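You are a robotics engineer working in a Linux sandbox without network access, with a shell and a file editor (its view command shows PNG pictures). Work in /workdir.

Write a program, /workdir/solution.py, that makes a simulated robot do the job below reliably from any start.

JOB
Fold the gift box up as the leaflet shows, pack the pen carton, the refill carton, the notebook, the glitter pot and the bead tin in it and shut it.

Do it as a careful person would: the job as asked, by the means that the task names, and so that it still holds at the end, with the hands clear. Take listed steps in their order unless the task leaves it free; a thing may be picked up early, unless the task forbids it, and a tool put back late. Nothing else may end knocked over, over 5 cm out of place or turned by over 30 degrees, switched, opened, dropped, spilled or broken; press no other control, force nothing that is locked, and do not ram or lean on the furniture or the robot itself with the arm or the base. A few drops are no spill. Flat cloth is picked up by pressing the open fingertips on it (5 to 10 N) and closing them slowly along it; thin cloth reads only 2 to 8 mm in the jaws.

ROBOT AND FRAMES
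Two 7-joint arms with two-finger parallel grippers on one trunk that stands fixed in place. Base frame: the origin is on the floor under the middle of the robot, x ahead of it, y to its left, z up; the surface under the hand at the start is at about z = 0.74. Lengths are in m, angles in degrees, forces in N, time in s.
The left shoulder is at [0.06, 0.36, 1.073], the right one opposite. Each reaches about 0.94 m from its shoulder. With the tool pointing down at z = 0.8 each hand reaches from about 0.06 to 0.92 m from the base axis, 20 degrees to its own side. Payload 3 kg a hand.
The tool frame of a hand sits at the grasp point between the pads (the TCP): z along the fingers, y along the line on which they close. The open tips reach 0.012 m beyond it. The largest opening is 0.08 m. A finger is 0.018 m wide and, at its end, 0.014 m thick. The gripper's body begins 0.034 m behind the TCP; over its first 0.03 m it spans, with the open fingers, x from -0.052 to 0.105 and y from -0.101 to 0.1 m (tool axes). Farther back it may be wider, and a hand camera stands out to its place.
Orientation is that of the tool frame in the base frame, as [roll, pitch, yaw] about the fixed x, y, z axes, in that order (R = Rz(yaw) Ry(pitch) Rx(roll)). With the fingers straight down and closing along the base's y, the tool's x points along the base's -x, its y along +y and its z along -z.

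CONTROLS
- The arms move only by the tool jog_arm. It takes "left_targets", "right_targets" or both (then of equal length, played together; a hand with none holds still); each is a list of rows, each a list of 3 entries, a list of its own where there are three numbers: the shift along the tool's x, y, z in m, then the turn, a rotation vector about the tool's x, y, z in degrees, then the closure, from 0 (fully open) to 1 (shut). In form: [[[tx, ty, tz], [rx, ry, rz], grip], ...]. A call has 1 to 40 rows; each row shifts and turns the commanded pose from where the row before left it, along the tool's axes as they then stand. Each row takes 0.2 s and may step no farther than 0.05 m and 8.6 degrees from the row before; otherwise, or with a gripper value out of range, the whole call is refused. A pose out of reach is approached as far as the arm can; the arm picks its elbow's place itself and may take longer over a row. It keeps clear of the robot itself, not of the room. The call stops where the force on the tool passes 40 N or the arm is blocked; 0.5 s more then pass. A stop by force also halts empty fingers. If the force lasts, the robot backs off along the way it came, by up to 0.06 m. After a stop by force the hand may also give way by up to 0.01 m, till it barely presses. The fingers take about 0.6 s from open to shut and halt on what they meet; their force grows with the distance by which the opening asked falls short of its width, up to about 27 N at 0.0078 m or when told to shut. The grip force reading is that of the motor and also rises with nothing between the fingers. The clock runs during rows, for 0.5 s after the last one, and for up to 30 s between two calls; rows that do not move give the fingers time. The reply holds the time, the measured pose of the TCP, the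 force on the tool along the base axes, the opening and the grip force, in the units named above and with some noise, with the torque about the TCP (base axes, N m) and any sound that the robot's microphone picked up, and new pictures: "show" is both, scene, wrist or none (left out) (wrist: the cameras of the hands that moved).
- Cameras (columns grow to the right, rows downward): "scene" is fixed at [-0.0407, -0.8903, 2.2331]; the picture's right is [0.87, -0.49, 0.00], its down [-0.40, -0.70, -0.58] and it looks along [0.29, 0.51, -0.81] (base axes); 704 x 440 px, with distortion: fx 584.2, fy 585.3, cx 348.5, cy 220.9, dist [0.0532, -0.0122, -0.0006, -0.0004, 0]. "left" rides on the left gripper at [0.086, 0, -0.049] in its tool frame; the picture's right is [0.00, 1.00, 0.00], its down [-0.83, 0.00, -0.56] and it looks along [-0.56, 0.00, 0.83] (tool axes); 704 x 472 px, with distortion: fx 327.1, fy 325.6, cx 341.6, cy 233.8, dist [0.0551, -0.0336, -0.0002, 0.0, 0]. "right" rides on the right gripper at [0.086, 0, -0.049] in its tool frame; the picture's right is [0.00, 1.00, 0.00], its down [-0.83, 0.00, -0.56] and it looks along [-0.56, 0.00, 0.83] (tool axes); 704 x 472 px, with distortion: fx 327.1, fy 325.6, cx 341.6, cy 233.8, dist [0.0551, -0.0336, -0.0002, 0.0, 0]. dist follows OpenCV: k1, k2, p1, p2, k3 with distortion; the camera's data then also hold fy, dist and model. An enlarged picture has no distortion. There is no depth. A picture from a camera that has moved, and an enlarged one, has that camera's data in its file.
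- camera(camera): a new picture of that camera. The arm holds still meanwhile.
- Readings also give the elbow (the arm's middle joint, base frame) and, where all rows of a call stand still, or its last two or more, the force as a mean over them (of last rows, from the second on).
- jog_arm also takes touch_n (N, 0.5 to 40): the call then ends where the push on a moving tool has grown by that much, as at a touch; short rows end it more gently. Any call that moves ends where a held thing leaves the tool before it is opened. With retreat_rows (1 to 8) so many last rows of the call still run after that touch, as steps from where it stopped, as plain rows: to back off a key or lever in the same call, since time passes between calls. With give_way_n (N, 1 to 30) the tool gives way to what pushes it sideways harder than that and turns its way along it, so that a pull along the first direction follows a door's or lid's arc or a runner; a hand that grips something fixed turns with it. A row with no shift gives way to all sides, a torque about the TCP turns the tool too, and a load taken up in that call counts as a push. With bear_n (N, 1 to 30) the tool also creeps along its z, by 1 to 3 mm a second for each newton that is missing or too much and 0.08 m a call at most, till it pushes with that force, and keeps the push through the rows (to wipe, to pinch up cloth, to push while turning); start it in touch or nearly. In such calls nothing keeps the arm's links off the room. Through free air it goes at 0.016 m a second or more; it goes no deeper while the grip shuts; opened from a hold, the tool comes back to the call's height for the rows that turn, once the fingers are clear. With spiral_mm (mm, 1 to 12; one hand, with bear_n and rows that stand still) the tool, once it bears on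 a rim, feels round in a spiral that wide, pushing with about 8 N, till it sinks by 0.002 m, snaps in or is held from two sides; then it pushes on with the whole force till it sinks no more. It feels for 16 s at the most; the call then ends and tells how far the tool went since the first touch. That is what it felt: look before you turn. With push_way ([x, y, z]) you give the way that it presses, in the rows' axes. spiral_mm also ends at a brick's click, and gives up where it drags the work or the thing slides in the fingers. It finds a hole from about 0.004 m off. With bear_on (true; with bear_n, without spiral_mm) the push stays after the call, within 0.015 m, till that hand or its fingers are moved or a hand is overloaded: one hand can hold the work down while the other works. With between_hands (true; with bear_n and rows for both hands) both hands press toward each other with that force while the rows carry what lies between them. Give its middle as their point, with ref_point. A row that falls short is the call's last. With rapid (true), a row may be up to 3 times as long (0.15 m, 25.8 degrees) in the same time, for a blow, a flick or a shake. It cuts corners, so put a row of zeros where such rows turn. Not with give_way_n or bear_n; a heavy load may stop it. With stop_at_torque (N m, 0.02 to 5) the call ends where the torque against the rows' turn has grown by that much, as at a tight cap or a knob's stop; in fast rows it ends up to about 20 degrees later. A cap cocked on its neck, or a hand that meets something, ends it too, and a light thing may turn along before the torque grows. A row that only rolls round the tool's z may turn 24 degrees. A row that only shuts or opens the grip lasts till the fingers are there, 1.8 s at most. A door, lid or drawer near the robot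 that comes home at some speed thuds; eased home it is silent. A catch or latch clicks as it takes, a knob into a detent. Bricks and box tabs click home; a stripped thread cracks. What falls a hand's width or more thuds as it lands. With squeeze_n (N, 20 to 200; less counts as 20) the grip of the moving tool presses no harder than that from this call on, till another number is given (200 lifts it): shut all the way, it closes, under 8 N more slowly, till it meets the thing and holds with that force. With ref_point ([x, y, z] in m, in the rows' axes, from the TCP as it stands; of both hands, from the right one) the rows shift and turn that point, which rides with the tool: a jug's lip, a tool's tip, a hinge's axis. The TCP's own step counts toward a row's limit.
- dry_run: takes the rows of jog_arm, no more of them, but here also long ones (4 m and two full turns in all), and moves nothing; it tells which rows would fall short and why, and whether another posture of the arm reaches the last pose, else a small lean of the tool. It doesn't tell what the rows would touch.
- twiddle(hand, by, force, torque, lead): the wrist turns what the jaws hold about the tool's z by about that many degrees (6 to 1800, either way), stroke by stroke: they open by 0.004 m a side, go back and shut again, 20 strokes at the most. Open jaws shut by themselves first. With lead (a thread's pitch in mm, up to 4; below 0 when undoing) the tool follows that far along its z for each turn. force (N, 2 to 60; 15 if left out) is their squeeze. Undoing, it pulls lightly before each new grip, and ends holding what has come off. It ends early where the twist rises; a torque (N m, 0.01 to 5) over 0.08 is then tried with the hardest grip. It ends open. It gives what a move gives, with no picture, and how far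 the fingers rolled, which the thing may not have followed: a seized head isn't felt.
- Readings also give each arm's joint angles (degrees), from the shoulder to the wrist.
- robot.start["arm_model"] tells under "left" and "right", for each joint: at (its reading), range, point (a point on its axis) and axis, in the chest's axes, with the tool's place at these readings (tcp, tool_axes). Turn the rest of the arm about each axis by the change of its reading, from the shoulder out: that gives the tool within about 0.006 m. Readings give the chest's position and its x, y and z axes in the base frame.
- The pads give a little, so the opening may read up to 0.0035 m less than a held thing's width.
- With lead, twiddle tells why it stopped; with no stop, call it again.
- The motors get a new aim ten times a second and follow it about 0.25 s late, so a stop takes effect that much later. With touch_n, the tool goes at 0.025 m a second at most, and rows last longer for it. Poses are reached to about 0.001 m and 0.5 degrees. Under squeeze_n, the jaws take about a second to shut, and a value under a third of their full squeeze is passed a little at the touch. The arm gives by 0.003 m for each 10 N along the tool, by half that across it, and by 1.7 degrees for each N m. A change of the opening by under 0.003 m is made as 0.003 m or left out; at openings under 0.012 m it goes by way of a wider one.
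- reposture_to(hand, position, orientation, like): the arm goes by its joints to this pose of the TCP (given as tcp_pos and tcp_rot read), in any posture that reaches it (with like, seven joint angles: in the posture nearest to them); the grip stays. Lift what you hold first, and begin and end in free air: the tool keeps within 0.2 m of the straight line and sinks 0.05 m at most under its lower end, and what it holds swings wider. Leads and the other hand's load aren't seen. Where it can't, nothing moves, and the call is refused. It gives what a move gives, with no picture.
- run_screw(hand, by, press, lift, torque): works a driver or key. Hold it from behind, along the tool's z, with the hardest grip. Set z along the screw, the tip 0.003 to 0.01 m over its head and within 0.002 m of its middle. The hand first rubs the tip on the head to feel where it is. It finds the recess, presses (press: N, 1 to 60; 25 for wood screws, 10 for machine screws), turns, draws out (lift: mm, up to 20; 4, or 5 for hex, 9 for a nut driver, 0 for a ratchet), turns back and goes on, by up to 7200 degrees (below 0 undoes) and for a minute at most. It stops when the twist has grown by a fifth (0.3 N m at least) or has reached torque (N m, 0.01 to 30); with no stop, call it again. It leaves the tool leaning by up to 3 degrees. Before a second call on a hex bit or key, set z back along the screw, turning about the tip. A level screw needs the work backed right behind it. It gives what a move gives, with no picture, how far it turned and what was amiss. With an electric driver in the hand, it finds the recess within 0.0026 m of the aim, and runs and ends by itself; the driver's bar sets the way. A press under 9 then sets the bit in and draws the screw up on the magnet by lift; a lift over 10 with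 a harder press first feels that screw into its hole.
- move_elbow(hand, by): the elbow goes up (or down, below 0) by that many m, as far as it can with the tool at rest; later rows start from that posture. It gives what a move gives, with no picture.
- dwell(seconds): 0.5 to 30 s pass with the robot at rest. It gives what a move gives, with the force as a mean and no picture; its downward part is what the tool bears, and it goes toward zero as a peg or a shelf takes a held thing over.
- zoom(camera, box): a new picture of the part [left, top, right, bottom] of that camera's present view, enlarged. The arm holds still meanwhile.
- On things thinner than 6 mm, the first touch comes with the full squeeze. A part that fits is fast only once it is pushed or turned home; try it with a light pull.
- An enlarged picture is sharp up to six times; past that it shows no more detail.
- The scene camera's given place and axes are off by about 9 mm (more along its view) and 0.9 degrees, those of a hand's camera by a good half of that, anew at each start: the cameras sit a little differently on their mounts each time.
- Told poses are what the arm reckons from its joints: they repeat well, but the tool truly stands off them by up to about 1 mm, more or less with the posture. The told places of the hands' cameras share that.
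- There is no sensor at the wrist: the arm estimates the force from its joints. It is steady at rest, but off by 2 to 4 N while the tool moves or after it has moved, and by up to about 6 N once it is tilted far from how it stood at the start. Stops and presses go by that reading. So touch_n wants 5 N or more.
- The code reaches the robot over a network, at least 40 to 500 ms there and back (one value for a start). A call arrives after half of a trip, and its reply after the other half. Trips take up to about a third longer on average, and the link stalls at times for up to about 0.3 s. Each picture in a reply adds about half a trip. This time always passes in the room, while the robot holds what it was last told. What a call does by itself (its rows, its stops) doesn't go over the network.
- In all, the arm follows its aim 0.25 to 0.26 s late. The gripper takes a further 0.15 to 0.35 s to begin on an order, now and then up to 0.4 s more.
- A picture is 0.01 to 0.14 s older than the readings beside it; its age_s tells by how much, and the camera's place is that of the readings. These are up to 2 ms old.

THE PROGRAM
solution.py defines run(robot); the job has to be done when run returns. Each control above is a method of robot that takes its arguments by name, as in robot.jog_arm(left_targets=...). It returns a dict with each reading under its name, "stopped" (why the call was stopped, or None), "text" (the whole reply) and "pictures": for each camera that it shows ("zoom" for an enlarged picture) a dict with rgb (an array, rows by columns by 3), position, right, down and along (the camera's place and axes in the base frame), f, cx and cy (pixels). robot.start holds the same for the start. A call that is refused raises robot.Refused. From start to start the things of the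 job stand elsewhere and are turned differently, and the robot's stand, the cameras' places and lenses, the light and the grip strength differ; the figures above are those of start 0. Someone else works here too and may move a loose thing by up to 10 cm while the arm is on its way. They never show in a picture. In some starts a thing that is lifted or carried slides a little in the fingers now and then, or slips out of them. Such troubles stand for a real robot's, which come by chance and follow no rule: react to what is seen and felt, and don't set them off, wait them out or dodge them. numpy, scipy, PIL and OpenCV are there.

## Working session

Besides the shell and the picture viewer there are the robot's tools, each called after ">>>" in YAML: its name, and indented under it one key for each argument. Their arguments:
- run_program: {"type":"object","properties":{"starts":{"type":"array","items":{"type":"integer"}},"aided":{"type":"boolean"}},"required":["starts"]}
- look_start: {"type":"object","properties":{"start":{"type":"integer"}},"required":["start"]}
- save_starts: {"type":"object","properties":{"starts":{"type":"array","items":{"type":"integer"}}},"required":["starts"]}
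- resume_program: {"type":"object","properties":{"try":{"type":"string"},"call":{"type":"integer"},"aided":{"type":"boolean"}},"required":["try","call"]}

Start 0 reads:
time_s: 0.0
left_tcp_pos: [0.4723, 0.4537, 1.0536]
left_tcp_rot: [-179.9, 0.0, 179.9]
left_wrist_force: [0.0, 0.0, 0.0]
left_moment: [0.0, 0.0, 0.0]
left_width: 0.0799
left_finger_force: 0.1
left_joint angles: [-13.8, -20.5, 0.9, 143.1, 0.5, 57.4, -13.3]
left_elbow: [0.0279, 0.351, 1.398]
right_tcp_pos: [0.6009, -0.0041, 1.0146]
right_tcp_rot: [-180.0, 0.0, -180.0]
right_wrist_force: [0.0, 0.0, 0.0]
right_moment: [0.0, 0.0, 0.0]
right_width: 0.0799
right_finger_force: 0.0
right_joint angles: [29.2, 20.1, 4.7, 99.9, -1.9, 60.1, 34.5]
right_elbow: [0.219, -0.264, 1.3421]
chest position: [0.0001, -0.0001, 1.0731]
chest axes: [[1.0, 0.0, 0.0], [0.0, 1.0, 0.0], [0.0, 0.0, 1.0]]
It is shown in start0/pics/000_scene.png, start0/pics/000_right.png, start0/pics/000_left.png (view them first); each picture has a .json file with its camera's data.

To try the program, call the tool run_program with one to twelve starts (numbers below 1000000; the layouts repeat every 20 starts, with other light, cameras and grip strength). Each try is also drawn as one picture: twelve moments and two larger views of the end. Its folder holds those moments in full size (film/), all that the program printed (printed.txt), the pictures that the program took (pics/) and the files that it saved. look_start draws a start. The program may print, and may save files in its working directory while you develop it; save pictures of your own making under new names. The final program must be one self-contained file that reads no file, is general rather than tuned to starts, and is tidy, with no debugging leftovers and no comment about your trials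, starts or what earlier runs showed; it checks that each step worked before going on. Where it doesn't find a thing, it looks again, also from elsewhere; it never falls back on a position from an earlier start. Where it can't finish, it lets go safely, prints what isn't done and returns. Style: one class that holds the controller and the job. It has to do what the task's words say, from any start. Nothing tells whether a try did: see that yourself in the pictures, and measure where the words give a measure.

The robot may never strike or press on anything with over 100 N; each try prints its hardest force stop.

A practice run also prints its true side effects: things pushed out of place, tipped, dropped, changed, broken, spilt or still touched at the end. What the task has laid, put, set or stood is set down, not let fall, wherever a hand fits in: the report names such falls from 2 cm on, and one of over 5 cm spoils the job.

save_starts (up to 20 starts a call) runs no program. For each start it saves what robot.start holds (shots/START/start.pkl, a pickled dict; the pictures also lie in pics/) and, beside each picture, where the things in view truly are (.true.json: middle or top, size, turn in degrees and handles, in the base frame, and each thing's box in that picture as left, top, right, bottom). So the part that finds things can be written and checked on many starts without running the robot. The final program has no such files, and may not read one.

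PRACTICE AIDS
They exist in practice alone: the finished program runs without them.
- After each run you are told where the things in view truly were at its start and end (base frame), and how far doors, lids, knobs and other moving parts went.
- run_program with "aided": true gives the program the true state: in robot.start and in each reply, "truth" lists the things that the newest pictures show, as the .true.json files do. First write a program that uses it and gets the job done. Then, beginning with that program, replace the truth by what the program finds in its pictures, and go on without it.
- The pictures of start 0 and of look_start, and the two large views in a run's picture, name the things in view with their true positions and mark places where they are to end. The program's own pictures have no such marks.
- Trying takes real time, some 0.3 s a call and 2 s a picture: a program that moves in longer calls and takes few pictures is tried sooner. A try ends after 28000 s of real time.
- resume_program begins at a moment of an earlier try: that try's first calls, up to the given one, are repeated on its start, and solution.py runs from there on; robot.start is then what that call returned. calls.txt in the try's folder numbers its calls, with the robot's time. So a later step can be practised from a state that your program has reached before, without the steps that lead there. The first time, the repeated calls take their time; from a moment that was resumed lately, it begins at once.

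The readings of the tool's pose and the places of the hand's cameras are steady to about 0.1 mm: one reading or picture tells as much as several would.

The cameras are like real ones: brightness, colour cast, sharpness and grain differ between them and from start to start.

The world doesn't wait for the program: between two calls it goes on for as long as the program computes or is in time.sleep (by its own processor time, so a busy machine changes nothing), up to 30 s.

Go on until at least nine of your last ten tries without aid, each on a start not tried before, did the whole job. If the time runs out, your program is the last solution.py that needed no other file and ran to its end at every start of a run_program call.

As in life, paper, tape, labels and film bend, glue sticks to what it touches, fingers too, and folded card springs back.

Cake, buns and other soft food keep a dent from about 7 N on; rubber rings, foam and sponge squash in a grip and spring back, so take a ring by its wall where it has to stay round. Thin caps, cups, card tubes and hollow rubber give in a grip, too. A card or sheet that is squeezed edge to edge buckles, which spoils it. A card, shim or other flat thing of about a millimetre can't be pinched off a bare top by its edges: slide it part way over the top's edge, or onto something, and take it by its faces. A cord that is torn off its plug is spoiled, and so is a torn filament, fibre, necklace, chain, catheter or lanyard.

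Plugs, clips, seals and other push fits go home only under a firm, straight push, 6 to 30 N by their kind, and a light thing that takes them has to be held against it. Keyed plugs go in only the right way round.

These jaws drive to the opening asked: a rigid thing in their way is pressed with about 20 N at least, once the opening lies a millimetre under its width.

```bash
cd /workdir; ls -laR . | head -50; cat start0/pics/*.json; nproc; free -g; python3 -V
```

```text
.:
total 16
drwxr-xr-x  4 agent agent 4096 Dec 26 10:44 .
drwxr-xr-x 22 root  root  4096 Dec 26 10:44 ..
drwxr-xr-x  2 agent agent 4096 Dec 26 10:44 pics
drwxr-xr-x  3 agent agent 4096 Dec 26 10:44 start0

./pics:
total 8
drwxr-xr-x 2 agent agent 4096 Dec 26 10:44 .
drwxr-xr-x 4 agent agent 4096 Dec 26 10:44 ..

./start0:
total 12
drwxr-xr-x 3 agent agent 4096 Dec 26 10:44 .
drwxr-xr-x 4 agent agent 4096 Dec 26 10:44 ..
drwxr-xr-x 2 agent agent 4096 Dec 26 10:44 pics

./start0/pics:
total 1308
drwxr-xr-x 2 agent agent   4096 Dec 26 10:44 .
drwxr-xr-x 3 agent agent   4096 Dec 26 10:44 ..
-rw-r--r-- 1 agent agent    272 Jan  1  1970 000_left.json
-rw-r--r-- 1 agent agent 506100 Jan  1  1970 000_left.png
-rw-r--r-- 1 agent agent    271 Jan  1  1970 000_right.json
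-rw-r--r-- 1 agent agent 374576 Jan  1  1970 000_right.png
-rw-r--r-- 1 agent agent    279 Jan  1  1970 000_scene.json
-rw-r--r-- 1 agent agent 432555 Jan  1  1970 000_scene.png
{"position": [0.3858, 0.4532, 1.1025], "right": [0.0007, 1.0, -0.0016], "down": [0.8267, 0.0003, 0.5627], "along": [0.5627, -0.0017, -0.8267], "f": 327.1, "cx": 341.6, "cy": 233.8, "fy": 325.6, "dist": [0.0551, -0.0336, -0.0002, 0.0, 0], "model": "radial", "age_s": 0.034}{"position": [0.5147, -0.0044, 1.0632], "right": [-0.0004, 1.0, 0.0007], "down": [0.827, -0.0001, 0.5622], "along": [0.5622, 0.0009, -0.827], "f": 327.1, "cx": 341.6, "cy": 233.8, "fy": 325.6, "dist": [0.0551, -0.0336, -0.0002, 0.0, 0], "model": "radial", "age_s": 0.018}{"position": [-0.0407, -0.8903, 2.2331], "right": [0.8689, -0.495, 0.0], "down": [-0.4015, -0.7048, -0.5848], "along": [0.2895, 0.5082, -0.8112], "f": 584.2, "cx": 348.5, "cy": 220.9, "fy": 585.3, "dist": [0.0532, -0.0122, -0.0006, -0.0004, 0], "model": "radial", "age_s": 0.025}2
               total        used        free      shared  buff/cache   available
Mem:               3           0           3           0           0           3
Swap:              0           0           0
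Python 3.13.15
```

View /workdir/start0/pics/000_scene.png

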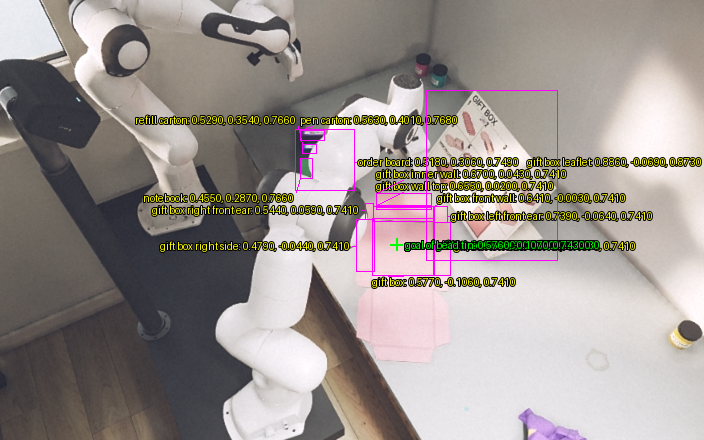

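View /workdir/start0/pics/000_right.png

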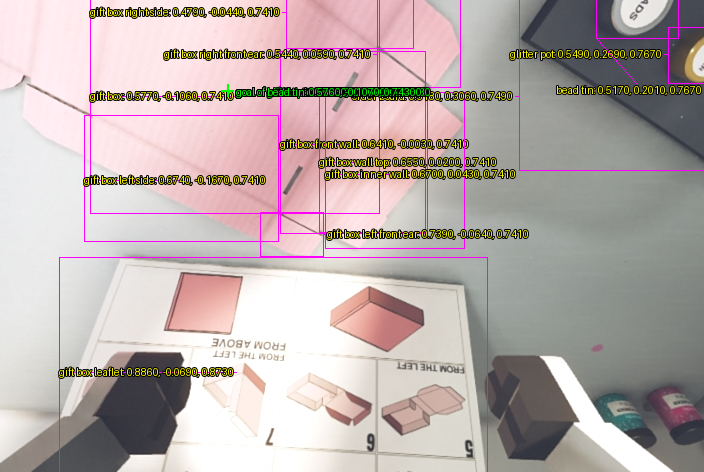

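View /workdir/start0/pics/000_left.png

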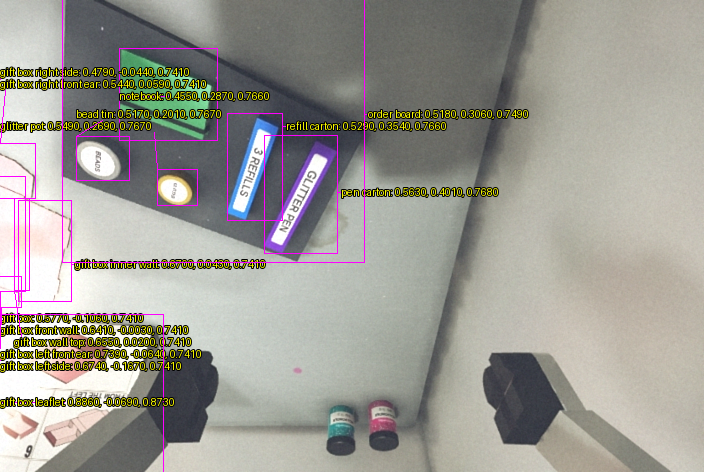

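>>> save_starts:
  starts: [0,1,2,3,4,5,6,7,8,9,10,11,12,13,14,15,16,17,18,19]

```text
shots/0: start.pkl, pics/000_scene.true.json, pics/000_right.true.json, pics/000_left.true.json
shots/1: start.pkl, pics/000_scene.true.json, pics/000_right.true.json, pics/000_left.true.json
shots/2: start.pkl, pics/000_scene.true.json, pics/000_right.true.json, pics/000_left.true.json
shots/3: start.pkl, pics/000_scene.true.json, pics/000_right.true.json, pics/000_left.true.json
shots/4: start.pkl, pics/000_scene.true.json, pics/000_right.true.json, pics/000_left.true.json
shots/5: start.pkl, pics/000_scene.true.json, pics/000_right.true.json, pics/000_left.true.json
shots/6: start.pkl, pics/000_scene.true.json, pics/000_right.true.json, pics/000_left.true.json
shots/7: start.pkl, pics/000_scene.true.json, pics/000_right.true.json, pics/000_left.true.json
shots/8: start.pkl, pics/000_scene.true.json, pics/000_right.true.json, pics/000_left.true.json
shots/9: start.pkl, pics/000_scene.true.json, pics/000_right.true.json, pics/000_left.true.json
shots/10: start.pkl, pics/000_scene.true.json, pics/000_right.true.json, pics/000_left.true.json
shots/11: start.pkl, pics/000_scene.true.json, pics/000_right.true.json, pics/000_left.true.json
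shots/12: start.pkl, pics/000_scene.true.json, pics/000_right.true.json, pics/000_left.true.json
shots/13: start.pkl, pics/000_scene.true.json, pics/000_right.true.json, pics/000_left.true.json
shots/14: start.pkl, pics/000_scene.true.json, pics/000_right.true.json, pics/000_left.true.json
shots/15: start.pkl, pics/000_scene.true.json, pics/000_right.true.json, pics/000_left.true.json
shots/16: start.pkl, pics/000_scene.true.json, pics/000_right.true.json, pics/000_left.true.json
shots/17: start.pkl, pics/000_scene.true.json, pics/000_right.true.json, pics/000_left.true.json
shots/18: start.pkl, pics/000_scene.true.json, pics/000_right.true.json, pics/000_left.true.json
shots/19: start.pkl, pics/000_scene.true.json, pics/000_right.true.json, pics/000_left.true.json
```

```bash
cd /workdir; ls -R shots | head -40; cat shots/0/pics/*true.json; pip list 2>/dev/null
```

```text
shots:
0
1
10
11
12
13
14
15
16
17
18
19
2
3
4
5
6
7
8
9

shots/0:
pics
start.pkl

shots/0/pics:
000_left.json
000_left.png
000_left.true.json
000_right.json
000_right.png
000_right.true.json
000_scene.json
000_scene.png
000_scene.true.json

shots/1:
pics
start.pkl
{"time_s": 0.0, "things": [{"name": "gift box", "centre": [0.577, -0.106, 0.741], "size": [0.183, 0.193, 0.003], "yaw": 148.0, "tilt": 0, "foot_top_z": [0.74, 0.743], "box": [-34, 172, -21, 277]}, {"name": "pen carton", "centre": [0.563, 0.401, 0.768], "size": [0.148, 0.024, 0.02], "yaw": -28.0, "tilt": 0, "foot_top_z": [0.758, 0.778], "box": [264, 135, 337, 253]}, {"name": "gift box inside", "top": [0.576, -0.107, 0.743], "size": [0.156, 0.156], "yaw": 148.0}, {"name": "refill carton", "centre": [0.529, 0.354, 0.766], "size": [0.118, 0.022, 0.017], "yaw": -25.0, "tilt": 0, "foot_top_z": [0.758, 0.775], "box": [227, 113, 282, 220]}, {"name":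 "notebook", "centre": [0.455, 0.287, 0.766], "size": [0.054, 0.076, 0.017], "yaw": -22.0, "tilt": 0, "foot_top_z": [0.758, 0.775], "box": [119, 48, 217, 140]}, {"name": "glitter pot", "centre": [0.549, 0.269, 0.767], "size": [0.035, 0.035, 0.019], "yaw": -26.0, "tilt": 0, "foot_top_z": [0.758, 0.777], "box": [157, 169, 197, 205]}, {"name": "bead tin", "centre": [0.517, 0.201, 0.767], "size": [0.041, 0.041, 0.019], "yaw": -26.0, "tilt": 0, "foot_top_z": [0.758, 0.777], "box": [76, 136, 129, 180]}, {"name": "gift box front wall", "centre": [0.641, -0.003, 0.741], "moves": "turns", "axis": [0.85, -0.53, 0.0], "pivot": [0.628, -0.024, 0.741], "now": -0.0, "shut_open": [90.0, 0.0], "box": [-23, 176, 25, 291]}, {"name": "gift box wall top", "centre": [0.655, 0.02, 0.741], "moves": "turns", "axis": [0.85, -0.53, 0.0], "pivot": [0.653, 0.017, 0.741], "now": -0.0, "shut_open": [90.0, 0.0], "box": [14, 198, 29, 290]}, {"name": "gift box inner wall", "centre": [0.67, 0.043, 0.741], "handles": [[0.678, 0.056, 0.741]], "moves": "turns", "axis": [0.85, -0.53, 0.0], "pivot": [0.657, 0.022, 0.741], "now": 0.0, "shut_open": [90.0, 0.0], "box": [18, 200, 71, 301]}, {"name": "gift box right front ear", "centre": [0.544, 0.059, 0.741], "handles": [[0.56, 0.076, 0.741]], "moves": "turns", "axis": [0.85, -0.53, 0.0], "pivot": [0.528, 0.035, 0.741], "now": -0.0, "shut_open": [90.0, 0.0], "box": [-25, 143, 35, 198]}, {"name": "gift box right side", "centre": [0.479, -0.044, 0.741], "moves": "turns", "axis": [0.53, 0.85, 0.0], "pivot": [0.499, -0.057, 0.741], "now": 0.0, "shut_open": [90.0, 0.0], "box": [-34, 136, -22, 176]}, {"name": "gift box left front ear", "centre": [0.739, -0.064, 0.741], "handles": [[0.743, -0.039, 0.741]], "moves": "turns", "axis": [0.85, -0.53, 0.0], "pivot": [0.725, -0.089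, 0.741], "now": -0.0, "shut_open": [90.0, 0.0], "box": [-27, 276, 21, 307]}, {"name": "gift box left side", "centre": [0.674, -0.167, 0.741], "moves": "turns", "axis": [-0.53, -0.85, 0.0], "pivot": [0.654, -0.154, 0.741], "now": 0.0, "shut_open": [90.0, 0.0], "box": [-34, 273, -25, 296]}, {"name": "order board", "centre": [0.518, 0.306, 0.749], "size": [0.19, 0.28, 0.018], "yaw": -26.0, "tilt": 0, "foot_top_z": [0.74, 0.758], "box": [62, -13, 364, 262]}, {"name": "gift box leaflet", "centre": [0.886, -0.069, 0.873], "size": [0.42, 0.193, 0.265], "yaw": -95.0, "tilt": 0, "foot_top_z": [0.74, 1.005], "box": [-34, 314, 163, 487]}]}{"time_s": 0.0, "things": [{"name": "gift box", "centre": [0.577, -0.106, 0.741], "size": [0.183, 0.193, 0.003], "yaw": 148.0, "tilt": 0, "foot_top_z": [0.74, 0.743], "box": [90, -20, 379, 213]}, {"name": "pen carton", "centre": [0.563, 0.401, 0.768], "size": [0.148, 0.024, 0.02], "yaw": -28.0, "tilt": 0, "foot_top_z": [0.758, 0.778]}, {"name": "gift box inside", "top": [0.576, -0.107, 0.743], "size": [0.156, 0.156], "yaw": 148.0}, {"name": "refill carton", "centre": [0.529, 0.354, 0.766], "size": [0.118, 0.022, 0.017], "yaw": -25.0, "tilt": 0, "foot_top_z": [0.758, 0.775]}, {"name": "notebook", "centre": [0.455, 0.287, 0.766], "size": [0.054, 0.076, 0.017], "yaw": -22.0, "tilt": 0, "foot_top_z": [0.758, 0.775]}, {"name": "glitter pot", "centre": [0.549, 0.269, 0.767], "size": [0.035, 0.035, 0.019], "yaw": -26.0, "tilt": 0, "foot_top_z": [0.758, 0.777], "box": [668, 27, 715, 83]}, {"name": "bead tin", "centre": [0.517, 0.201, 0.767], "size": [0.041, 0.041, 0.019], "yaw": -26.0, "tilt": 0, "foot_top_z": [0.758, 0.777], "box": [596, -19, 678, 38]}, {"name": "gift box front wall", "centre": [0.641, -0.003, 0.741], "moves": "turns", "axis": [0.85, -0.53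, 0.0], "pivot": [0.628, -0.024, 0.741], "now": -0.0, "shut_open": [90.0, 0.0], "box": [280, 51, 425, 233]}, {"name": "gift box wall top", "centre": [0.655, 0.02, 0.741], "moves": "turns", "axis": [0.85, -0.53, 0.0], "pivot": [0.653, 0.017, 0.741], "now": -0.0, "shut_open": [90.0, 0.0], "box": [319, 89, 427, 232]}, {"name": "gift box inner wall", "centre": [0.67, 0.043, 0.741], "handles": [[0.678, 0.056, 0.741]], "moves": "turns", "axis": [0.85, -0.53, 0.0], "pivot": [0.657, 0.022, 0.741], "now": 0.0, "shut_open": [90.0, 0.0], "box": [325, 92, 464, 248]}, {"name": "gift box right front ear", "centre": [0.544, 0.059, 0.741], "handles": [[0.56, 0.076, 0.741]], "moves": "turns", "axis": [0.85, -0.53, 0.0], "pivot": [0.528, 0.035, 0.741], "now": -0.0, "shut_open": [90.0, 0.0], "box": [377, -10, 460, 87]}, {"name": "gift box right side", "centre": [0.479, -0.044, 0.741], "moves": "turns", "axis": [0.53, 0.85, 0.0], "pivot": [0.499, -0.057, 0.741], "now": 0.0, "shut_open": [90.0, 0.0], "box": [286, -20, 413, 48]}, {"name": "gift box left front ear", "centre": [0.739, -0.064, 0.741], "handles": [[0.743, -0.039, 0.741]], "moves": "turns", "axis": [0.85, -0.53, 0.0], "pivot": [0.725, -0.089, 0.741], "now": -0.0, "shut_open": [90.0, 0.0], "box": [260, 212, 323, 256]}, {"name": "gift box left side", "centre": [0.674, -0.167, 0.741], "moves": "turns", "axis": [-0.53, -0.85, 0.0], "pivot": [0.654, -0.154, 0.741], "now": 0.0, "shut_open": [90.0, 0.0], "box": [84, 115, 278, 241]}, {"name": "order board", "centre": [0.518, 0.306, 0.749], "size": [0.19, 0.28, 0.018], "yaw": -26.0, "tilt": 0, "foot_top_z": [0.74, 0.758], "box": [519, -20, 717, 170]}, {"name": "gift box leaflet", "centre": [0.886, -0.069, 0.873], "size": [0.42, 0.193, 0.265], "yaw": -95.0, "tilt": 0, "foot_top_z": [0.74, 1.005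], "box": [59, 257, 487, 487]}]}{"time_s": 0.0, "things": [{"name": "gift box", "centre": [0.577, -0.106, 0.741], "size": [0.183, 0.193, 0.003], "yaw": 148.0, "tilt": 0, "foot_top_z": [0.74, 0.743], "box": [372, 218, 434, 275]}, {"name": "pen carton", "centre": [0.563, 0.401, 0.768], "size": [0.148, 0.024, 0.02], "yaw": -28.0, "tilt": 0, "foot_top_z": [0.758, 0.778], "box": [300, 130, 324, 140]}, {"name": "gift box inside", "top": [0.576, -0.107, 0.743], "size": [0.156, 0.156], "yaw": 148.0}, {"name": "refill carton", "centre": [0.529, 0.354, 0.766], "size": [0.118, 0.022, 0.017], "yaw": -25.0, "tilt": 0, "foot_top_z": [0.758, 0.775], "box": [302, 144, 316, 153]}, {"name": "notebook", "centre": [0.455, 0.287, 0.766], "size": [0.054, 0.076, 0.017], "yaw": -22.0, "tilt": 0, "foot_top_z": [0.758, 0.775], "box": [300, 158, 312, 178]}, {"name": "glitter pot", "centre": [0.549, 0.269, 0.767], "size": [0.035, 0.035, 0.019], "yaw": -26.0, "tilt": 0, "foot_top_z": [0.758, 0.777]}, {"name": "bead tin", "centre": [0.517, 0.201, 0.767], "size": [0.041, 0.041, 0.019], "yaw": -26.0, "tilt": 0, "foot_top_z": [0.758, 0.777]}, {"name": "gift box front wall", "centre": [0.641, -0.003, 0.741], "moves": "turns", "axis": [0.85, -0.53, 0.0], "pivot": [0.628, -0.024, 0.741], "now": -0.0, "shut_open": [90.0, 0.0], "box": [373, 206, 433, 221]}, {"name": "gift box wall top", "centre": [0.655, 0.02, 0.741], "moves": "turns", "axis": [0.85, -0.53, 0.0], "pivot": [0.653, 0.017, 0.741], "now": -0.0, "shut_open": [90.0, 0.0], "box": [376, 205, 431, 209]}, {"name": "gift box inner wall", "centre": [0.67, 0.043, 0.741], "handles": [[0.678, 0.056, 0.741]], "moves": "turns", "axis": [0.85, -0.53, 0.0], "pivot": [0.657, 0.022, 0.741], "now": 0.0, "shut_open": [90.0, 0.0], "box": [376, 193, 431, 207]}, {"name":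 "gift box right front ear", "centre": [0.544, 0.059, 0.741], "handles": [[0.56, 0.076, 0.741]], "moves": "turns", "axis": [0.85, -0.53, 0.0], "pivot": [0.528, 0.035, 0.741], "now": -0.0, "shut_open": [90.0, 0.0], "box": [365, 203, 373, 219]}, {"name": "gift box right side", "centre": [0.479, -0.044, 0.741], "moves": "turns", "axis": [0.53, 0.85, 0.0], "pivot": [0.499, -0.057, 0.741], "now": 0.0, "shut_open": [90.0, 0.0], "box": [356, 219, 374, 271]}, {"name": "gift box left front ear", "centre": [0.739, -0.064, 0.741], "handles": [[0.743, -0.039, 0.741]], "moves": "turns", "axis": [0.85, -0.53, 0.0], "pivot": [0.725, -0.089, 0.741], "now": -0.0, "shut_open": [90.0, 0.0], "box": [434, 206, 447, 222]}, {"name": "gift box left side", "centre": [0.674, -0.167, 0.741], "moves": "turns", "axis": [-0.53, -0.85, 0.0], "pivot": [0.654, -0.154, 0.741], "now": 0.0, "shut_open": [90.0, 0.0], "box": [433, 222, 450, 275]}, {"name": "order board", "centre": [0.518, 0.306, 0.749], "size": [0.19, 0.28, 0.018], "yaw": -26.0, "tilt": 0, "foot_top_z": [0.74, 0.758], "box": [295, 129, 354, 190]}, {"name": "gift box leaflet", "centre": [0.886, -0.069, 0.873], "size": [0.42, 0.193, 0.265], "yaw": -95.0, "tilt": 0, "foot_top_z": [0.74, 1.005], "box": [426, 90, 557, 260]}]}
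```

```bash
cd /workdir; mkdir -p tmp; cat > tmp/mont.py <<'E'
import sys
from PIL import Image, ImageDraw
def mont(files,out,cols=2,scale=1.0,labels=None):
    ims=[Image.open(f).convert('RGB') if isinstance(f,str) else f for f in files]
    ims=[i.resize((int(i.width*scale),int(i.height*scale)),Image.LANCZOS) for i in ims]
    w=max(i.width for i in ims);h=max(i.height for i in ims)
    rows=(len(ims)+cols-1)//cols
    M=Image.new('RGB',(w*cols,h*rows))
    for k,i in enumerate(ims):
        M.paste(i,((k%cols)*w,(k//cols)*h))
        ImageDraw.Draw(M).text(((k%cols)*w+4,(k//cols)*h+4),labels[k] if labels else str(files[k])[-30:],fill=(255,255,0))
    M.save(out)
if __name__=='__main__':
    mont(sys.argv[4:],sys.argv[1],int(sys.argv[2]),float(sys.argv[3]))
E
python3 tmp/mont.py tmp/m.png 4 0.7 $(for i in $(seq 0 19); do echo shots/$i/pics/000_scene.png; done)
python3 - <<'E'
import json,pickle
for s in range(20):
    T={}
    for c in ['scene','left','right']:
        for t in json.load(open(f'shots/{s}/pics/000_{c}.true.json'))['things']:
            T[t['name']]=t
    print('START',s)
    for n,t in T.items():
        if 'size' in t: print('  ',n,t.get('centre',t.get('top')),t['size'],t['yaw'])
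    if s==1: print([n for n in T])
d=pickle.load(open('shots/0/start.pkl','rb'))
print(d.keys()); print(d['arm_model']); print(d['text'])
E
```

```text
START 0
   gift box [0.577, -0.106, 0.741] [0.183, 0.193, 0.003] 148.0
   pen carton [0.563, 0.401, 0.768] [0.148, 0.024, 0.02] -28.0
   gift box inside [0.576, -0.107, 0.743] [0.156, 0.156] 148.0
   refill carton [0.529, 0.354, 0.766] [0.118, 0.022, 0.017] -25.0
   notebook [0.455, 0.287, 0.766] [0.054, 0.076, 0.017] -22.0
   glitter pot [0.549, 0.269, 0.767] [0.035, 0.035, 0.019] -26.0
   bead tin [0.517, 0.201, 0.767] [0.041, 0.041, 0.019] -26.0
   order board [0.518, 0.306, 0.749] [0.19, 0.28, 0.018] -26.0
   gift box leaflet [0.886, -0.069, 0.873] [0.42, 0.193, 0.265] -95.0
START 1
   gift box [0.478, -0.153, 0.741] [0.183, 0.193, 0.003] 180.0
   pen carton [0.537, 0.231, 0.768] [0.148, 0.024, 0.02] -85.0
   gift box inside [0.478, -0.154, 0.743] [0.156, 0.156] 180.0
   refill carton [0.479, 0.234, 0.766] [0.118, 0.022, 0.017] -83.0
   notebook [0.382, 0.261, 0.766] [0.054, 0.076, 0.017] -79.0
   glitter pot [0.418, 0.171, 0.767] [0.035, 0.035, 0.019] -83.0
   bead tin [0.343, 0.162, 0.767] [0.041, 0.041, 0.019] -83.0
   order board [0.432, 0.219, 0.749] [0.19, 0.28, 0.018] -83.0
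   gift box leaflet [0.713, -0.212, 0.873] [0.42, 0.193, 0.265] -93.0
['gift box', 'pen carton', 'gift box inside', 'refill carton', 'notebook', 'glitter pot', 'bead tin', 'order board', 'gift box leaflet', 'gift box left side', 'gift box left front ear', 'gift box left back ear', 'gift box front wall', 'gift box back wall', 'gift box wall top', 'gift box inner wall']
START 2
   gift box [0.554, -0.027, 0.741] [0.183, 0.193, 0.003] 166.0
   pen carton [0.619, 0.377, 0.768] [0.148, 0.024, 0.02] -62.0
   gift box inside [0.554, -0.029, 0.743] [0.156, 0.156] 166.0
   refill carton [0.565, 0.357, 0.766] [0.118, 0.022, 0.017] -59.0
   notebook [0.465, 0.343, 0.766] [0.054, 0.076, 0.017] -56.0
   glitter pot [0.533, 0.276, 0.767] [0.035, 0.035, 0.019] -60.0
   bead tin [0.469, 0.238, 0.767] [0.041, 0.041, 0.019] -60.0
   order board [0.528, 0.325, 0.749] [0.19, 0.28, 0.018] -60.0
START 3
   gift box [0.533, -0.169, 0.741] [0.183, 0.193, 0.003] 174.0
   pen carton [0.501, 0.206, 0.768] [0.148, 0.024, 0.02] 99.0
   gift box inside [0.533, -0.171, 0.743] [0.156, 0.156] 174.0
   refill carton [0.559, 0.207, 0.766] [0.118, 0.022, 0.017] 102.0
   notebook [0.657, 0.188, 0.766] [0.054, 0.076, 0.017] 105.0
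   glitter pot [0.615, 0.275, 0.767] [0.035, 0.035, 0.019] 101.0
   bead tin [0.688, 0.289, 0.767] [0.041, 0.041, 0.019] 101.0
   order board [0.604, 0.227, 0.749] [0.19, 0.28, 0.018] 101.0
   gift box leaflet [0.845, -0.171, 0.873] [0.42, 0.193, 0.265] -92.0
START 4
   gift box [0.477, -0.219, 0.741] [0.183, 0.193, 0.003] -160.0
   pen carton [0.563, 0.202, 0.768] [0.148, 0.024, 0.02] -63.0
   gift box inside [0.477, -0.22, 0.743] [0.156, 0.156] -160.0
   refill carton [0.509, 0.184, 0.766] [0.118, 0.022, 0.017] -61.0
   notebook [0.409, 0.172, 0.766] [0.054, 0.076, 0.017] -57.0
   glitter pot [0.476, 0.103, 0.767] [0.035, 0.035, 0.019] -61.0
   bead tin [0.41, 0.066, 0.767] [0.041, 0.041, 0.019] -61.0
   order board [0.471, 0.152, 0.749] [0.19, 0.28, 0.018] -61.0
   gift box leaflet [0.813, -0.054, 0.873] [0.42, 0.193, 0.265] -103.0
START 5
   gift box [0.57, -0.15, 0.741] [0.183, 0.193, 0.003] 166.0
   pen carton [0.478, 0.252, 0.768] [0.148, 0.024, 0.02] 127.0
   gift box inside [0.569, -0.152, 0.743] [0.156, 0.156] 166.0
   refill carton [0.528, 0.281, 0.766] [0.118, 0.022, 0.017] 130.0
   notebook [0.624, 0.311, 0.766] [0.054, 0.076, 0.017] 134.0
   glitter pot [0.546, 0.367, 0.767] [0.035, 0.035, 0.019] 130.0
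   bead tin [0.604, 0.415, 0.767] [0.041, 0.041, 0.019] 130.0
   order board [0.559, 0.319, 0.749] [0.19, 0.28, 0.018] 130.0
START 6
   gift box [0.492, -0.172, 0.741] [0.183, 0.193, 0.003] -164.0
   pen carton [0.641, 0.163, 0.768] [0.148, 0.024, 0.02] -160.0
   gift box inside [0.493, -0.174, 0.743] [0.156, 0.156] -164.0
   refill carton [0.628, 0.22, 0.766] [0.118, 0.022, 0.017] -157.0
   notebook [0.628, 0.32, 0.766] [0.054, 0.076, 0.017] -154.0
   glitter pot [0.552, 0.262, 0.767] [0.035, 0.035, 0.019] -158.0
   bead tin [0.523, 0.331, 0.767] [0.041, 0.041, 0.019] -158.0
   order board [0.601, 0.26, 0.749] [0.19, 0.28, 0.018] -158.0
START 7
   gift box [0.591, -0.209, 0.741] [0.183, 0.193, 0.003] 172.0
   pen carton [0.46, 0.188, 0.768] [0.148, 0.024, 0.02] 138.0
   gift box inside [0.591, -0.21, 0.743] [0.156, 0.156] 172.0
   refill carton [0.504, 0.225, 0.766] [0.118, 0.022, 0.017] 141.0
   notebook [0.592, 0.272, 0.766] [0.054, 0.076, 0.017] 144.0
   glitter pot [0.505, 0.313, 0.767] [0.035, 0.035, 0.019] 140.0
   bead tin [0.553, 0.37, 0.767] [0.041, 0.041, 0.019] 140.0
   order board [0.527, 0.268, 0.749] [0.19, 0.28, 0.018] 140.0
START 8
   gift box [0.529, -0.111, 0.741] [0.183, 0.193, 0.003] 164.0
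   pen carton [0.477, 0.421, 0.768] [0.148, 0.024, 0.02] -24.0
   gift box inside [0.529, -0.113, 0.743] [0.156, 0.156] 164.0
   refill carton [0.446, 0.372, 0.766] [0.118, 0.022, 0.017] -22.0
   notebook [0.376, 0.3, 0.766] [0.054, 0.076, 0.017] -18.0
   glitter pot [0.472, 0.288, 0.767] [0.035, 0.035, 0.019] -22.0
   bead tin [0.443, 0.219, 0.767] [0.041, 0.041, 0.019] -22.0
   order board [0.437, 0.324, 0.749] [0.19, 0.28, 0.018] -22.0
   gift box leaflet [0.829, -0.057, 0.873] [0.42, 0.193, 0.265] -102.0
START 9
   gift box [0.523, -0.038, 0.741] [0.183, 0.193, 0.003] -159.0
   pen carton [0.573, 0.33, 0.768] [0.148, 0.024, 0.02] -94.0
   gift box inside [0.524, -0.039, 0.743] [0.156, 0.156] -159.0
   refill carton [0.517, 0.342, 0.766] [0.118, 0.022, 0.017] -91.0
   notebook [0.425, 0.383, 0.766] [0.054, 0.076, 0.017] -88.0
   glitter pot [0.447, 0.29, 0.767] [0.035, 0.035, 0.019] -92.0
   bead tin [0.372, 0.292, 0.767] [0.041, 0.041, 0.019] -92.0
   order board [0.468, 0.334, 0.749] [0.19, 0.28, 0.018] -92.0
START 10
   gift box [0.576, -0.201, 0.741] [0.183, 0.193, 0.003] 178.0
   pen carton [0.607, 0.142, 0.768] [0.148, 0.024, 0.02] -171.0
   gift box inside [0.576, -0.203, 0.743] [0.156, 0.156] 178.0
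   refill carton [0.606, 0.2, 0.766] [0.118, 0.022, 0.017] -168.0
   notebook [0.625, 0.298, 0.766] [0.054, 0.076, 0.017] -165.0
   glitter pot [0.539, 0.256, 0.767] [0.035, 0.035, 0.019] -169.0
   bead tin [0.524, 0.329, 0.767] [0.041, 0.041, 0.019] -169.0
   gift box leaflet [0.902, -0.201, 0.873] [0.42, 0.193, 0.265] -90.0
   order board [0.587, 0.245, 0.749] [0.19, 0.28, 0.018] -169.0
START 11
   gift box [0.559, -0.073, 0.741] [0.183, 0.193, 0.003] -169.0
   pen carton [0.821, 0.299, 0.768] [0.148, 0.024, 0.02] -127.0
   gift box inside [0.559, -0.075, 0.743] [0.156, 0.156] -169.0
   refill carton [0.78, 0.34, 0.766] [0.118, 0.022, 0.017] -124.0
   notebook [0.725, 0.424, 0.766] [0.054, 0.076, 0.017] -121.0
   glitter pot [0.693, 0.333, 0.767] [0.035, 0.035, 0.019] -125.0
   bead tin [0.631, 0.376, 0.767] [0.041, 0.041, 0.019] -125.0
START 12
   gift box [0.646, -0.117, 0.741] [0.183, 0.193, 0.003] 158.0
   pen carton [0.649, 0.305, 0.768] [0.148, 0.024, 0.02] 91.0
   gift box inside [0.645, -0.118, 0.743] [0.156, 0.156] 158.0
   refill carton [0.706, 0.298, 0.766] [0.118, 0.022, 0.017] 94.0
   notebook [0.801, 0.265, 0.766] [0.054, 0.076, 0.017] 97.0
   glitter pot [0.771, 0.357, 0.767] [0.035, 0.035, 0.019] 93.0
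   bead tin [0.846, 0.361, 0.767] [0.041, 0.041, 0.019] 93.0
START 13
   gift box [0.584, -0.045, 0.741] [0.183, 0.193, 0.003] 148.0
   pen carton [0.555, 0.315, 0.768] [0.148, 0.024, 0.02] 116.0
   gift box inside [0.583, -0.046, 0.743] [0.156, 0.156] 148.0
   refill carton [0.61, 0.333, 0.766] [0.118, 0.022, 0.017] 119.0
   notebook [0.71, 0.343, 0.766] [0.054, 0.076, 0.017] 122.0
   glitter pot [0.644, 0.414, 0.767] [0.035, 0.035, 0.019] 118.0
   bead tin [0.71, 0.449, 0.767] [0.041, 0.041, 0.019] 118.0
START 14
   gift box [0.666, -0.146, 0.741] [0.183, 0.193, 0.003] 171.0
   pen carton [0.605, 0.249, 0.768] [0.148, 0.024, 0.02] 88.0
   gift box inside [0.666, -0.147, 0.743] [0.156, 0.156] 171.0
   refill carton [0.662, 0.239, 0.766] [0.118, 0.022, 0.017] 91.0
   notebook [0.755, 0.201, 0.766] [0.054, 0.076, 0.017] 94.0
   glitter pot [0.73, 0.294, 0.767] [0.035, 0.035, 0.019] 90.0
   bead tin [0.805, 0.295, 0.767] [0.041, 0.041, 0.019] 90.0
   order board [0.71, 0.249, 0.749] [0.19, 0.28, 0.018] 90.0
START 15
   gift box [0.41, -0.128, 0.741] [0.183, 0.193, 0.003] -168.0
   pen carton [0.436, 0.179, 0.768] [0.148, 0.024, 0.02] 97.0
   gift box inside [0.41, -0.13, 0.743] [0.156, 0.156] -168.0
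   refill carton [0.494, 0.178, 0.766] [0.118, 0.022, 0.017] 99.0
   notebook [0.591, 0.154, 0.766] [0.054, 0.076, 0.017] 103.0
   glitter pot [0.552, 0.243, 0.767] [0.035, 0.035, 0.019] 99.0
   bead tin [0.627, 0.254, 0.767] [0.041, 0.041, 0.019] 99.0
   order board [0.54, 0.195, 0.749] [0.19, 0.28, 0.018] 99.0
   gift box leaflet [0.697, -0.218, 0.873] [0.42, 0.193, 0.265] -85.0
START 16
   gift box [0.465, -0.149, 0.741] [0.183, 0.193, 0.003] 173.0
   pen carton [0.641, 0.237, 0.768] [0.148, 0.024, 0.02] -90.0
   gift box inside [0.465, -0.151, 0.743] [0.156, 0.156] 173.0
   refill carton [0.584, 0.244, 0.766] [0.118, 0.022, 0.017] -87.0
   notebook [0.489, 0.279, 0.766] [0.054, 0.076, 0.017] -84.0
   glitter pot [0.518, 0.187, 0.767] [0.035, 0.035, 0.019] -88.0
   bead tin [0.443, 0.184, 0.767] [0.041, 0.041, 0.019] -88.0
   order board [0.536, 0.233, 0.749] [0.19, 0.28, 0.018] -88.0
START 17
   gift box [0.554, -0.162, 0.741] [0.183, 0.193, 0.003] -163.0
   pen carton [0.458, 0.183, 0.768] [0.148, 0.024, 0.02] 160.0
   gift box inside [0.554, -0.163, 0.743] [0.156, 0.156] -163.0
   refill carton [0.485, 0.234, 0.766] [0.118, 0.022, 0.017] 163.0
   notebook [0.55, 0.311, 0.766] [0.054, 0.076, 0.017] 166.0
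   glitter pot [0.454, 0.316, 0.767] [0.035, 0.035, 0.019] 162.0
   bead tin [0.477, 0.387, 0.767] [0.041, 0.041, 0.019] 162.0
   order board [0.491, 0.283, 0.749] [0.19, 0.28, 0.018] 162.0
   gift box leaflet [0.862, -0.06, 0.873] [0.42, 0.193, 0.265] -83.0
START 18
   gift box [0.6, -0.156, 0.741] [0.183, 0.193, 0.003] 163.0
   pen carton [0.582, 0.12, 0.768] [0.148, 0.024, 0.02] 149.0
   gift box inside [0.6, -0.158, 0.743] [0.156, 0.156] 163.0
   refill carton [0.618, 0.165, 0.766] [0.118, 0.022, 0.017] 152.0
   notebook [0.696, 0.229, 0.766] [0.054, 0.076, 0.017] 156.0
   glitter pot [0.602, 0.251, 0.767] [0.035, 0.035, 0.019] 152.0
   bead tin [0.638, 0.317, 0.767] [0.041, 0.041, 0.019] 152.0
START 19
   gift box [0.36, -0.163, 0.741] [0.183, 0.193, 0.003] -174.0
   pen carton [0.435, 0.168, 0.768] [0.148, 0.024, 0.02] 96.0
   gift box inside [0.36, -0.165, 0.743] [0.156, 0.156] -174.0
   refill carton [0.493, 0.167, 0.766] [0.118, 0.022, 0.017] 99.0
   notebook [0.591, 0.142, 0.766] [0.054, 0.076, 0.017] 102.0
   glitter pot [0.553, 0.231, 0.767] [0.035, 0.035, 0.019] 98.0
   bead tin [0.627, 0.241, 0.767] [0.041, 0.041, 0.019] 98.0
   gift box leaflet [0.701, -0.288, 0.873] [0.42, 0.193, 0.265] -84.0
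   order board [0.539, 0.183, 0.749] [0.19, 0.28, 0.018] 98.0
dict_keys(['stopped', 'text', 'time_s', 'left_tcp_pos', 'left_tcp_rot', 'left_wrist_force', 'left_moment', 'left_width', 'left_finger_force', 'left_joint angles', 'left_elbow', 'right_tcp_pos', 'right_tcp_rot', 'right_wrist_force', 'right_moment', 'right_width', 'right_finger_force', 'right_joint angles', 'right_elbow', 'chest position', 'chest axes', 'pictures', 'arm_model'])
{'left': {'at': [-13.81, -20.45, 0.92, 143.05, 0.55, 57.43, -13.31], 'range': [[-164.0, 164.0], [-99.0, 99.0], [-164.0, 164.0], [6.0, 174.0], [-164.0, 164.0], [-33.0, 179.0], [-209.0, 119.0]], 'point': [[0.06, 0.36, 0.0], [0.06, 0.36, 0.0], [-0.0472, 0.3336, 0.2961], [0.0281, 0.3508, 0.3249], [0.3866, 0.434, 0.1875], [0.3866, 0.434, 0.1875], [0.4722, 0.4539, 0.0805]], 'axis': [[0.0, 0.0, -1.0], [-0.2387, 0.9711, 0.0], [0.3393, 0.0834, -0.937], [-0.2241, 0.9746, 0.0056], [-0.8203, -0.1917, 0.5388], [-0.2291, 0.9734, -0.0025], [-0.0001, 0.0025, 1.0]], 'slides': [False, False, False, False, False, False, False], 'tcp': [0.4722, 0.4537, -0.0195], 'tool_axes': [[-1.0, 0.0011, -0.0001], [0.0011, 1.0, -0.0025], [0.0001, -0.0025, -1.0]]}, 'right': {'at': [29.17, 20.05, 4.71, 99.95, -1.87, 60.09, 34.54], 'range': [[-164.0, 164.0], [-99.0, 99.0], [-164.0, 164.0], [6.0, 174.0], [-164.0, 164.0], [-33.0, 179.0], [-209.0, 119.0]], 'point': [[0.06, -0.36, 0.0], [0.06, -0.36, 0.0], [0.1546, -0.3072, 0.2968], [0.2187, -0.2636, 0.2686], [0.5283, -0.0538, 0.1485], [0.5283, -0.0538, 0.1485], [0.6008, -0.004, 0.0415]], 'axis': [[0.0, 0.0, 1.0], [-0.4875, 0.8731, 0.0], [0.2994, 0.1672, 0.9394], [-0.5532, 0.8326, 0.0282], [0.714, 0.4913, -0.4989], [-0.567, 0.8237, -0.0002], [-0.0002, -0.0003, -1.0]], 'slides': [False, False, False, False, False, False, False],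 'tcp': [0.6008, -0.004, -0.0585], 'tool_axes': [[-1.0, -0.0001, 0.0002], [-0.0001, 1.0, -0.0003], [-0.0002, -0.0003, -1.0]]}}
time_s: 0.0
left_tcp_pos: [0.4723, 0.4537, 1.0536]
left_tcp_rot: [-179.9, 0.0, 179.9]
left_wrist_force: [0.0, 0.0, 0.0]
left_moment: [0.0, 0.0, 0.0]
left_width: 0.0799
left_finger_force: 0.1
left_joint angles: [-13.8, -20.5, 0.9, 143.1, 0.5, 57.4, -13.3]
left_elbow: [0.0279, 0.351, 1.398]
right_tcp_pos: [0.6009, -0.0041, 1.0146]
right_tcp_rot: [-180.0, 0.0, -180.0]
right_wrist_force: [0.0, 0.0, 0.0]
right_moment: [0.0, 0.0, 0.0]
right_width: 0.0799
right_finger_force: 0.0
right_joint angles: [29.2, 20.1, 4.7, 99.9, -1.9, 60.1, 34.5]
right_elbow: [0.219, -0.264, 1.3421]
chest position: [0.0001, -0.0001, 1.0731]
chest axes: [[1.0, 0.0, 0.0], [0.0, 1.0, 0.0], [0.0, 0.0, 1.0]]
```

View /workdir/tmp/m.png

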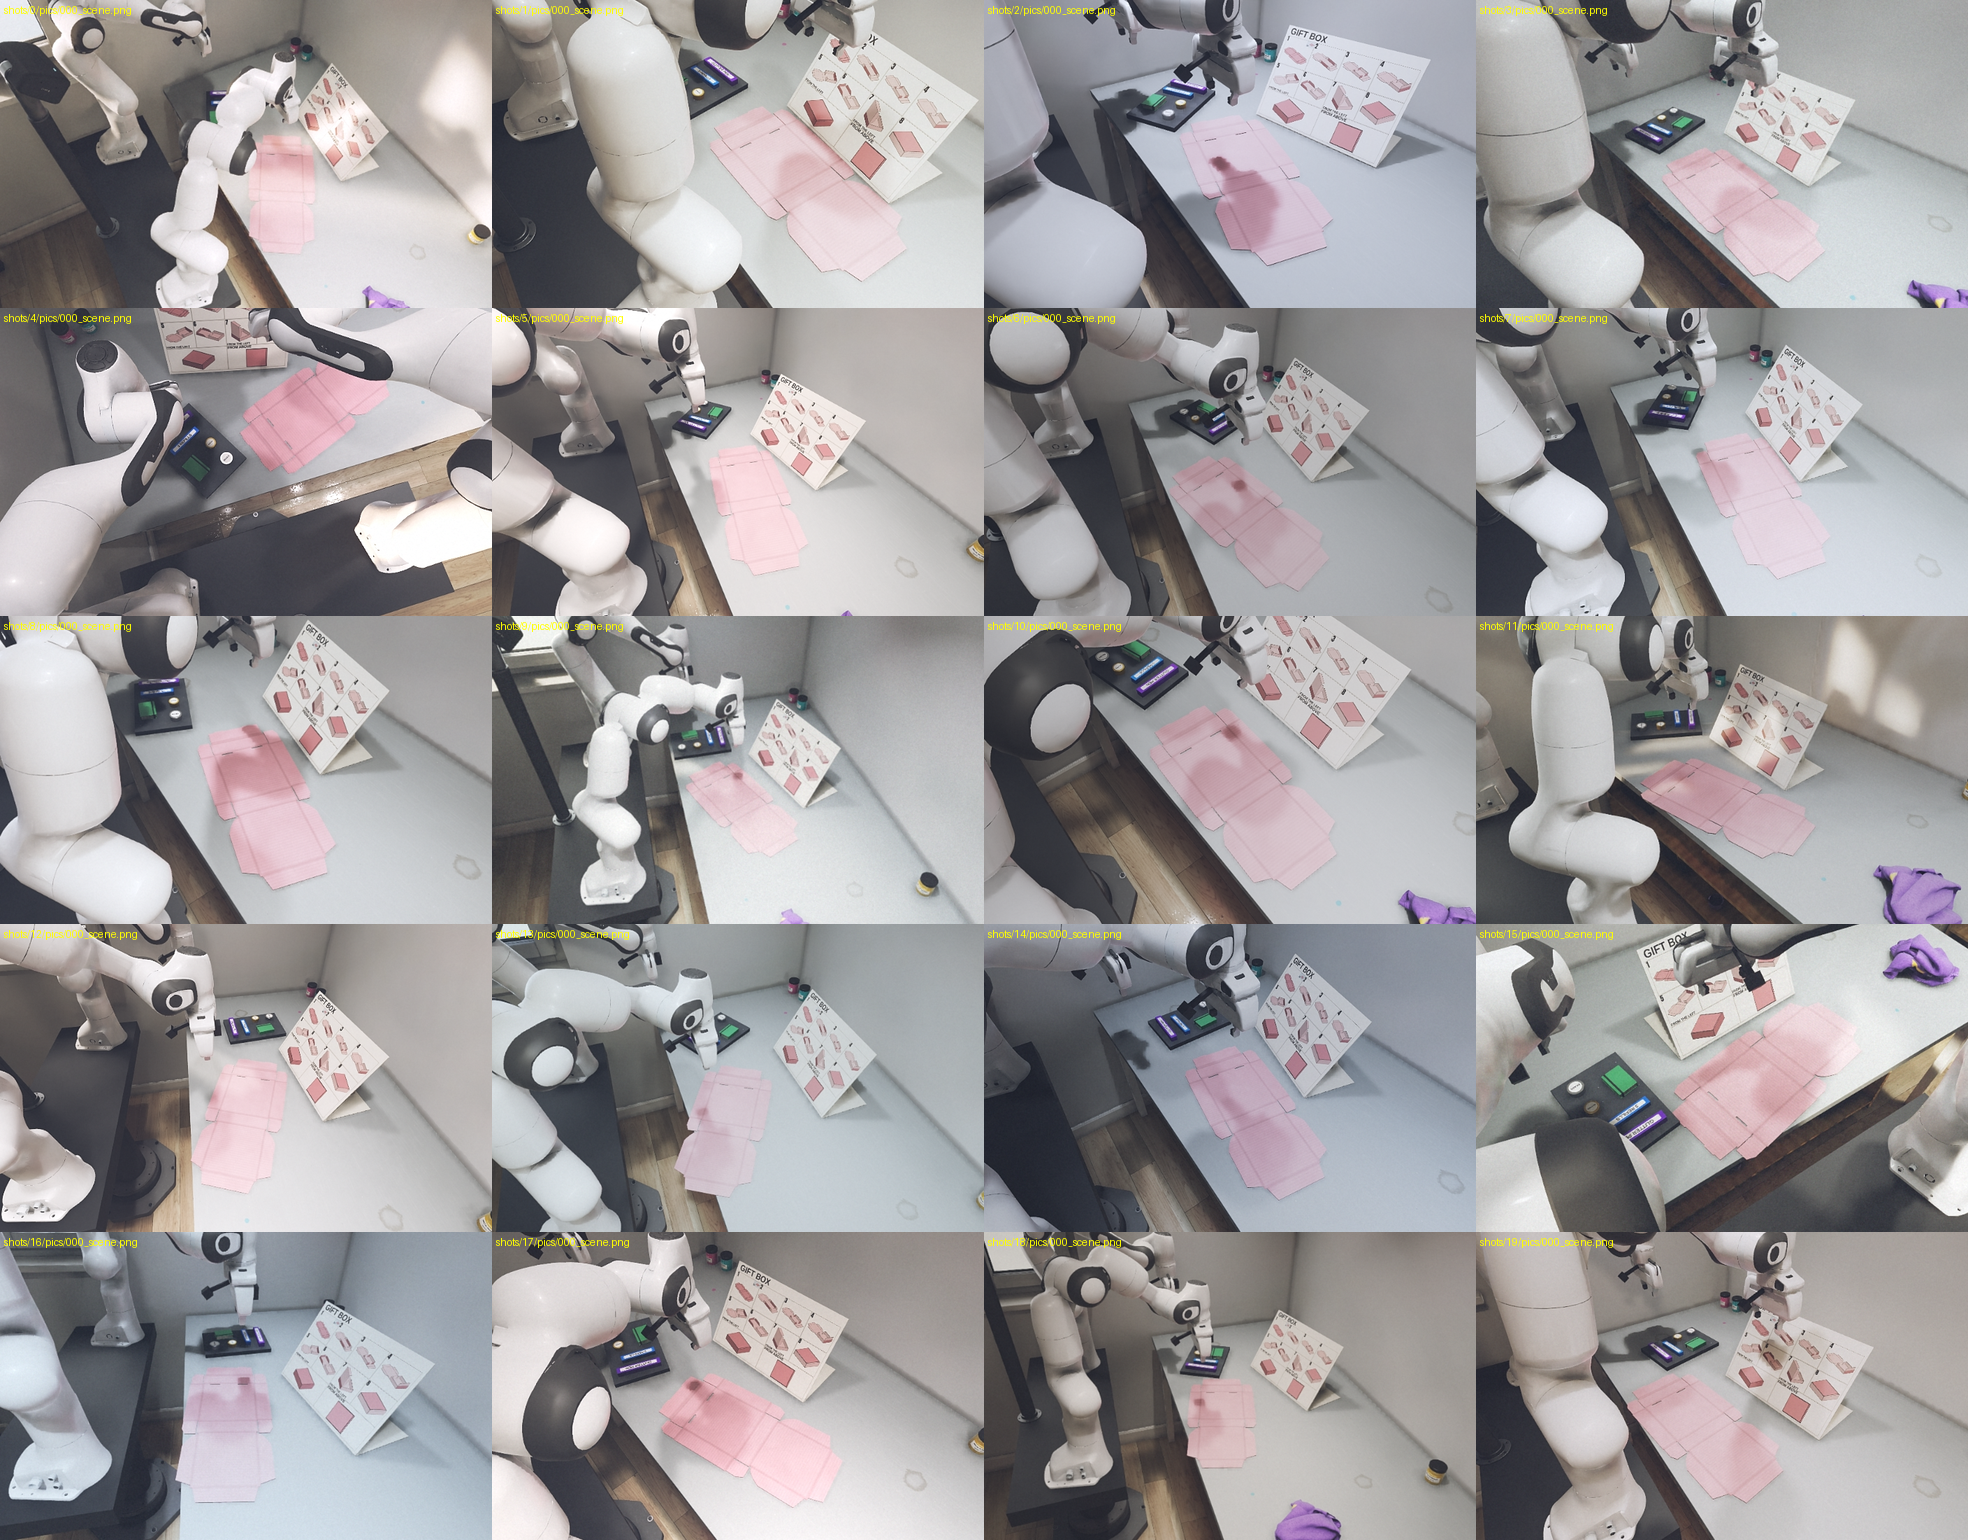

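```bash
cd /workdir; cat > solution.py <<'E'
import numpy as np, json
from PIL import Image
def run(robot):
    print(json.dumps(robot.start.get('truth'),indent=0)[:100])
    for b in [(385,30,640,240),(400,40,520,130),(510,50,630,150),(385,100,505,190),(490,110,610,210),(200,160,500,400)]:
        r=robot.zoom(camera='scene',box=list(b))
        print(r['text'])
E
```

```text
(no output)
```

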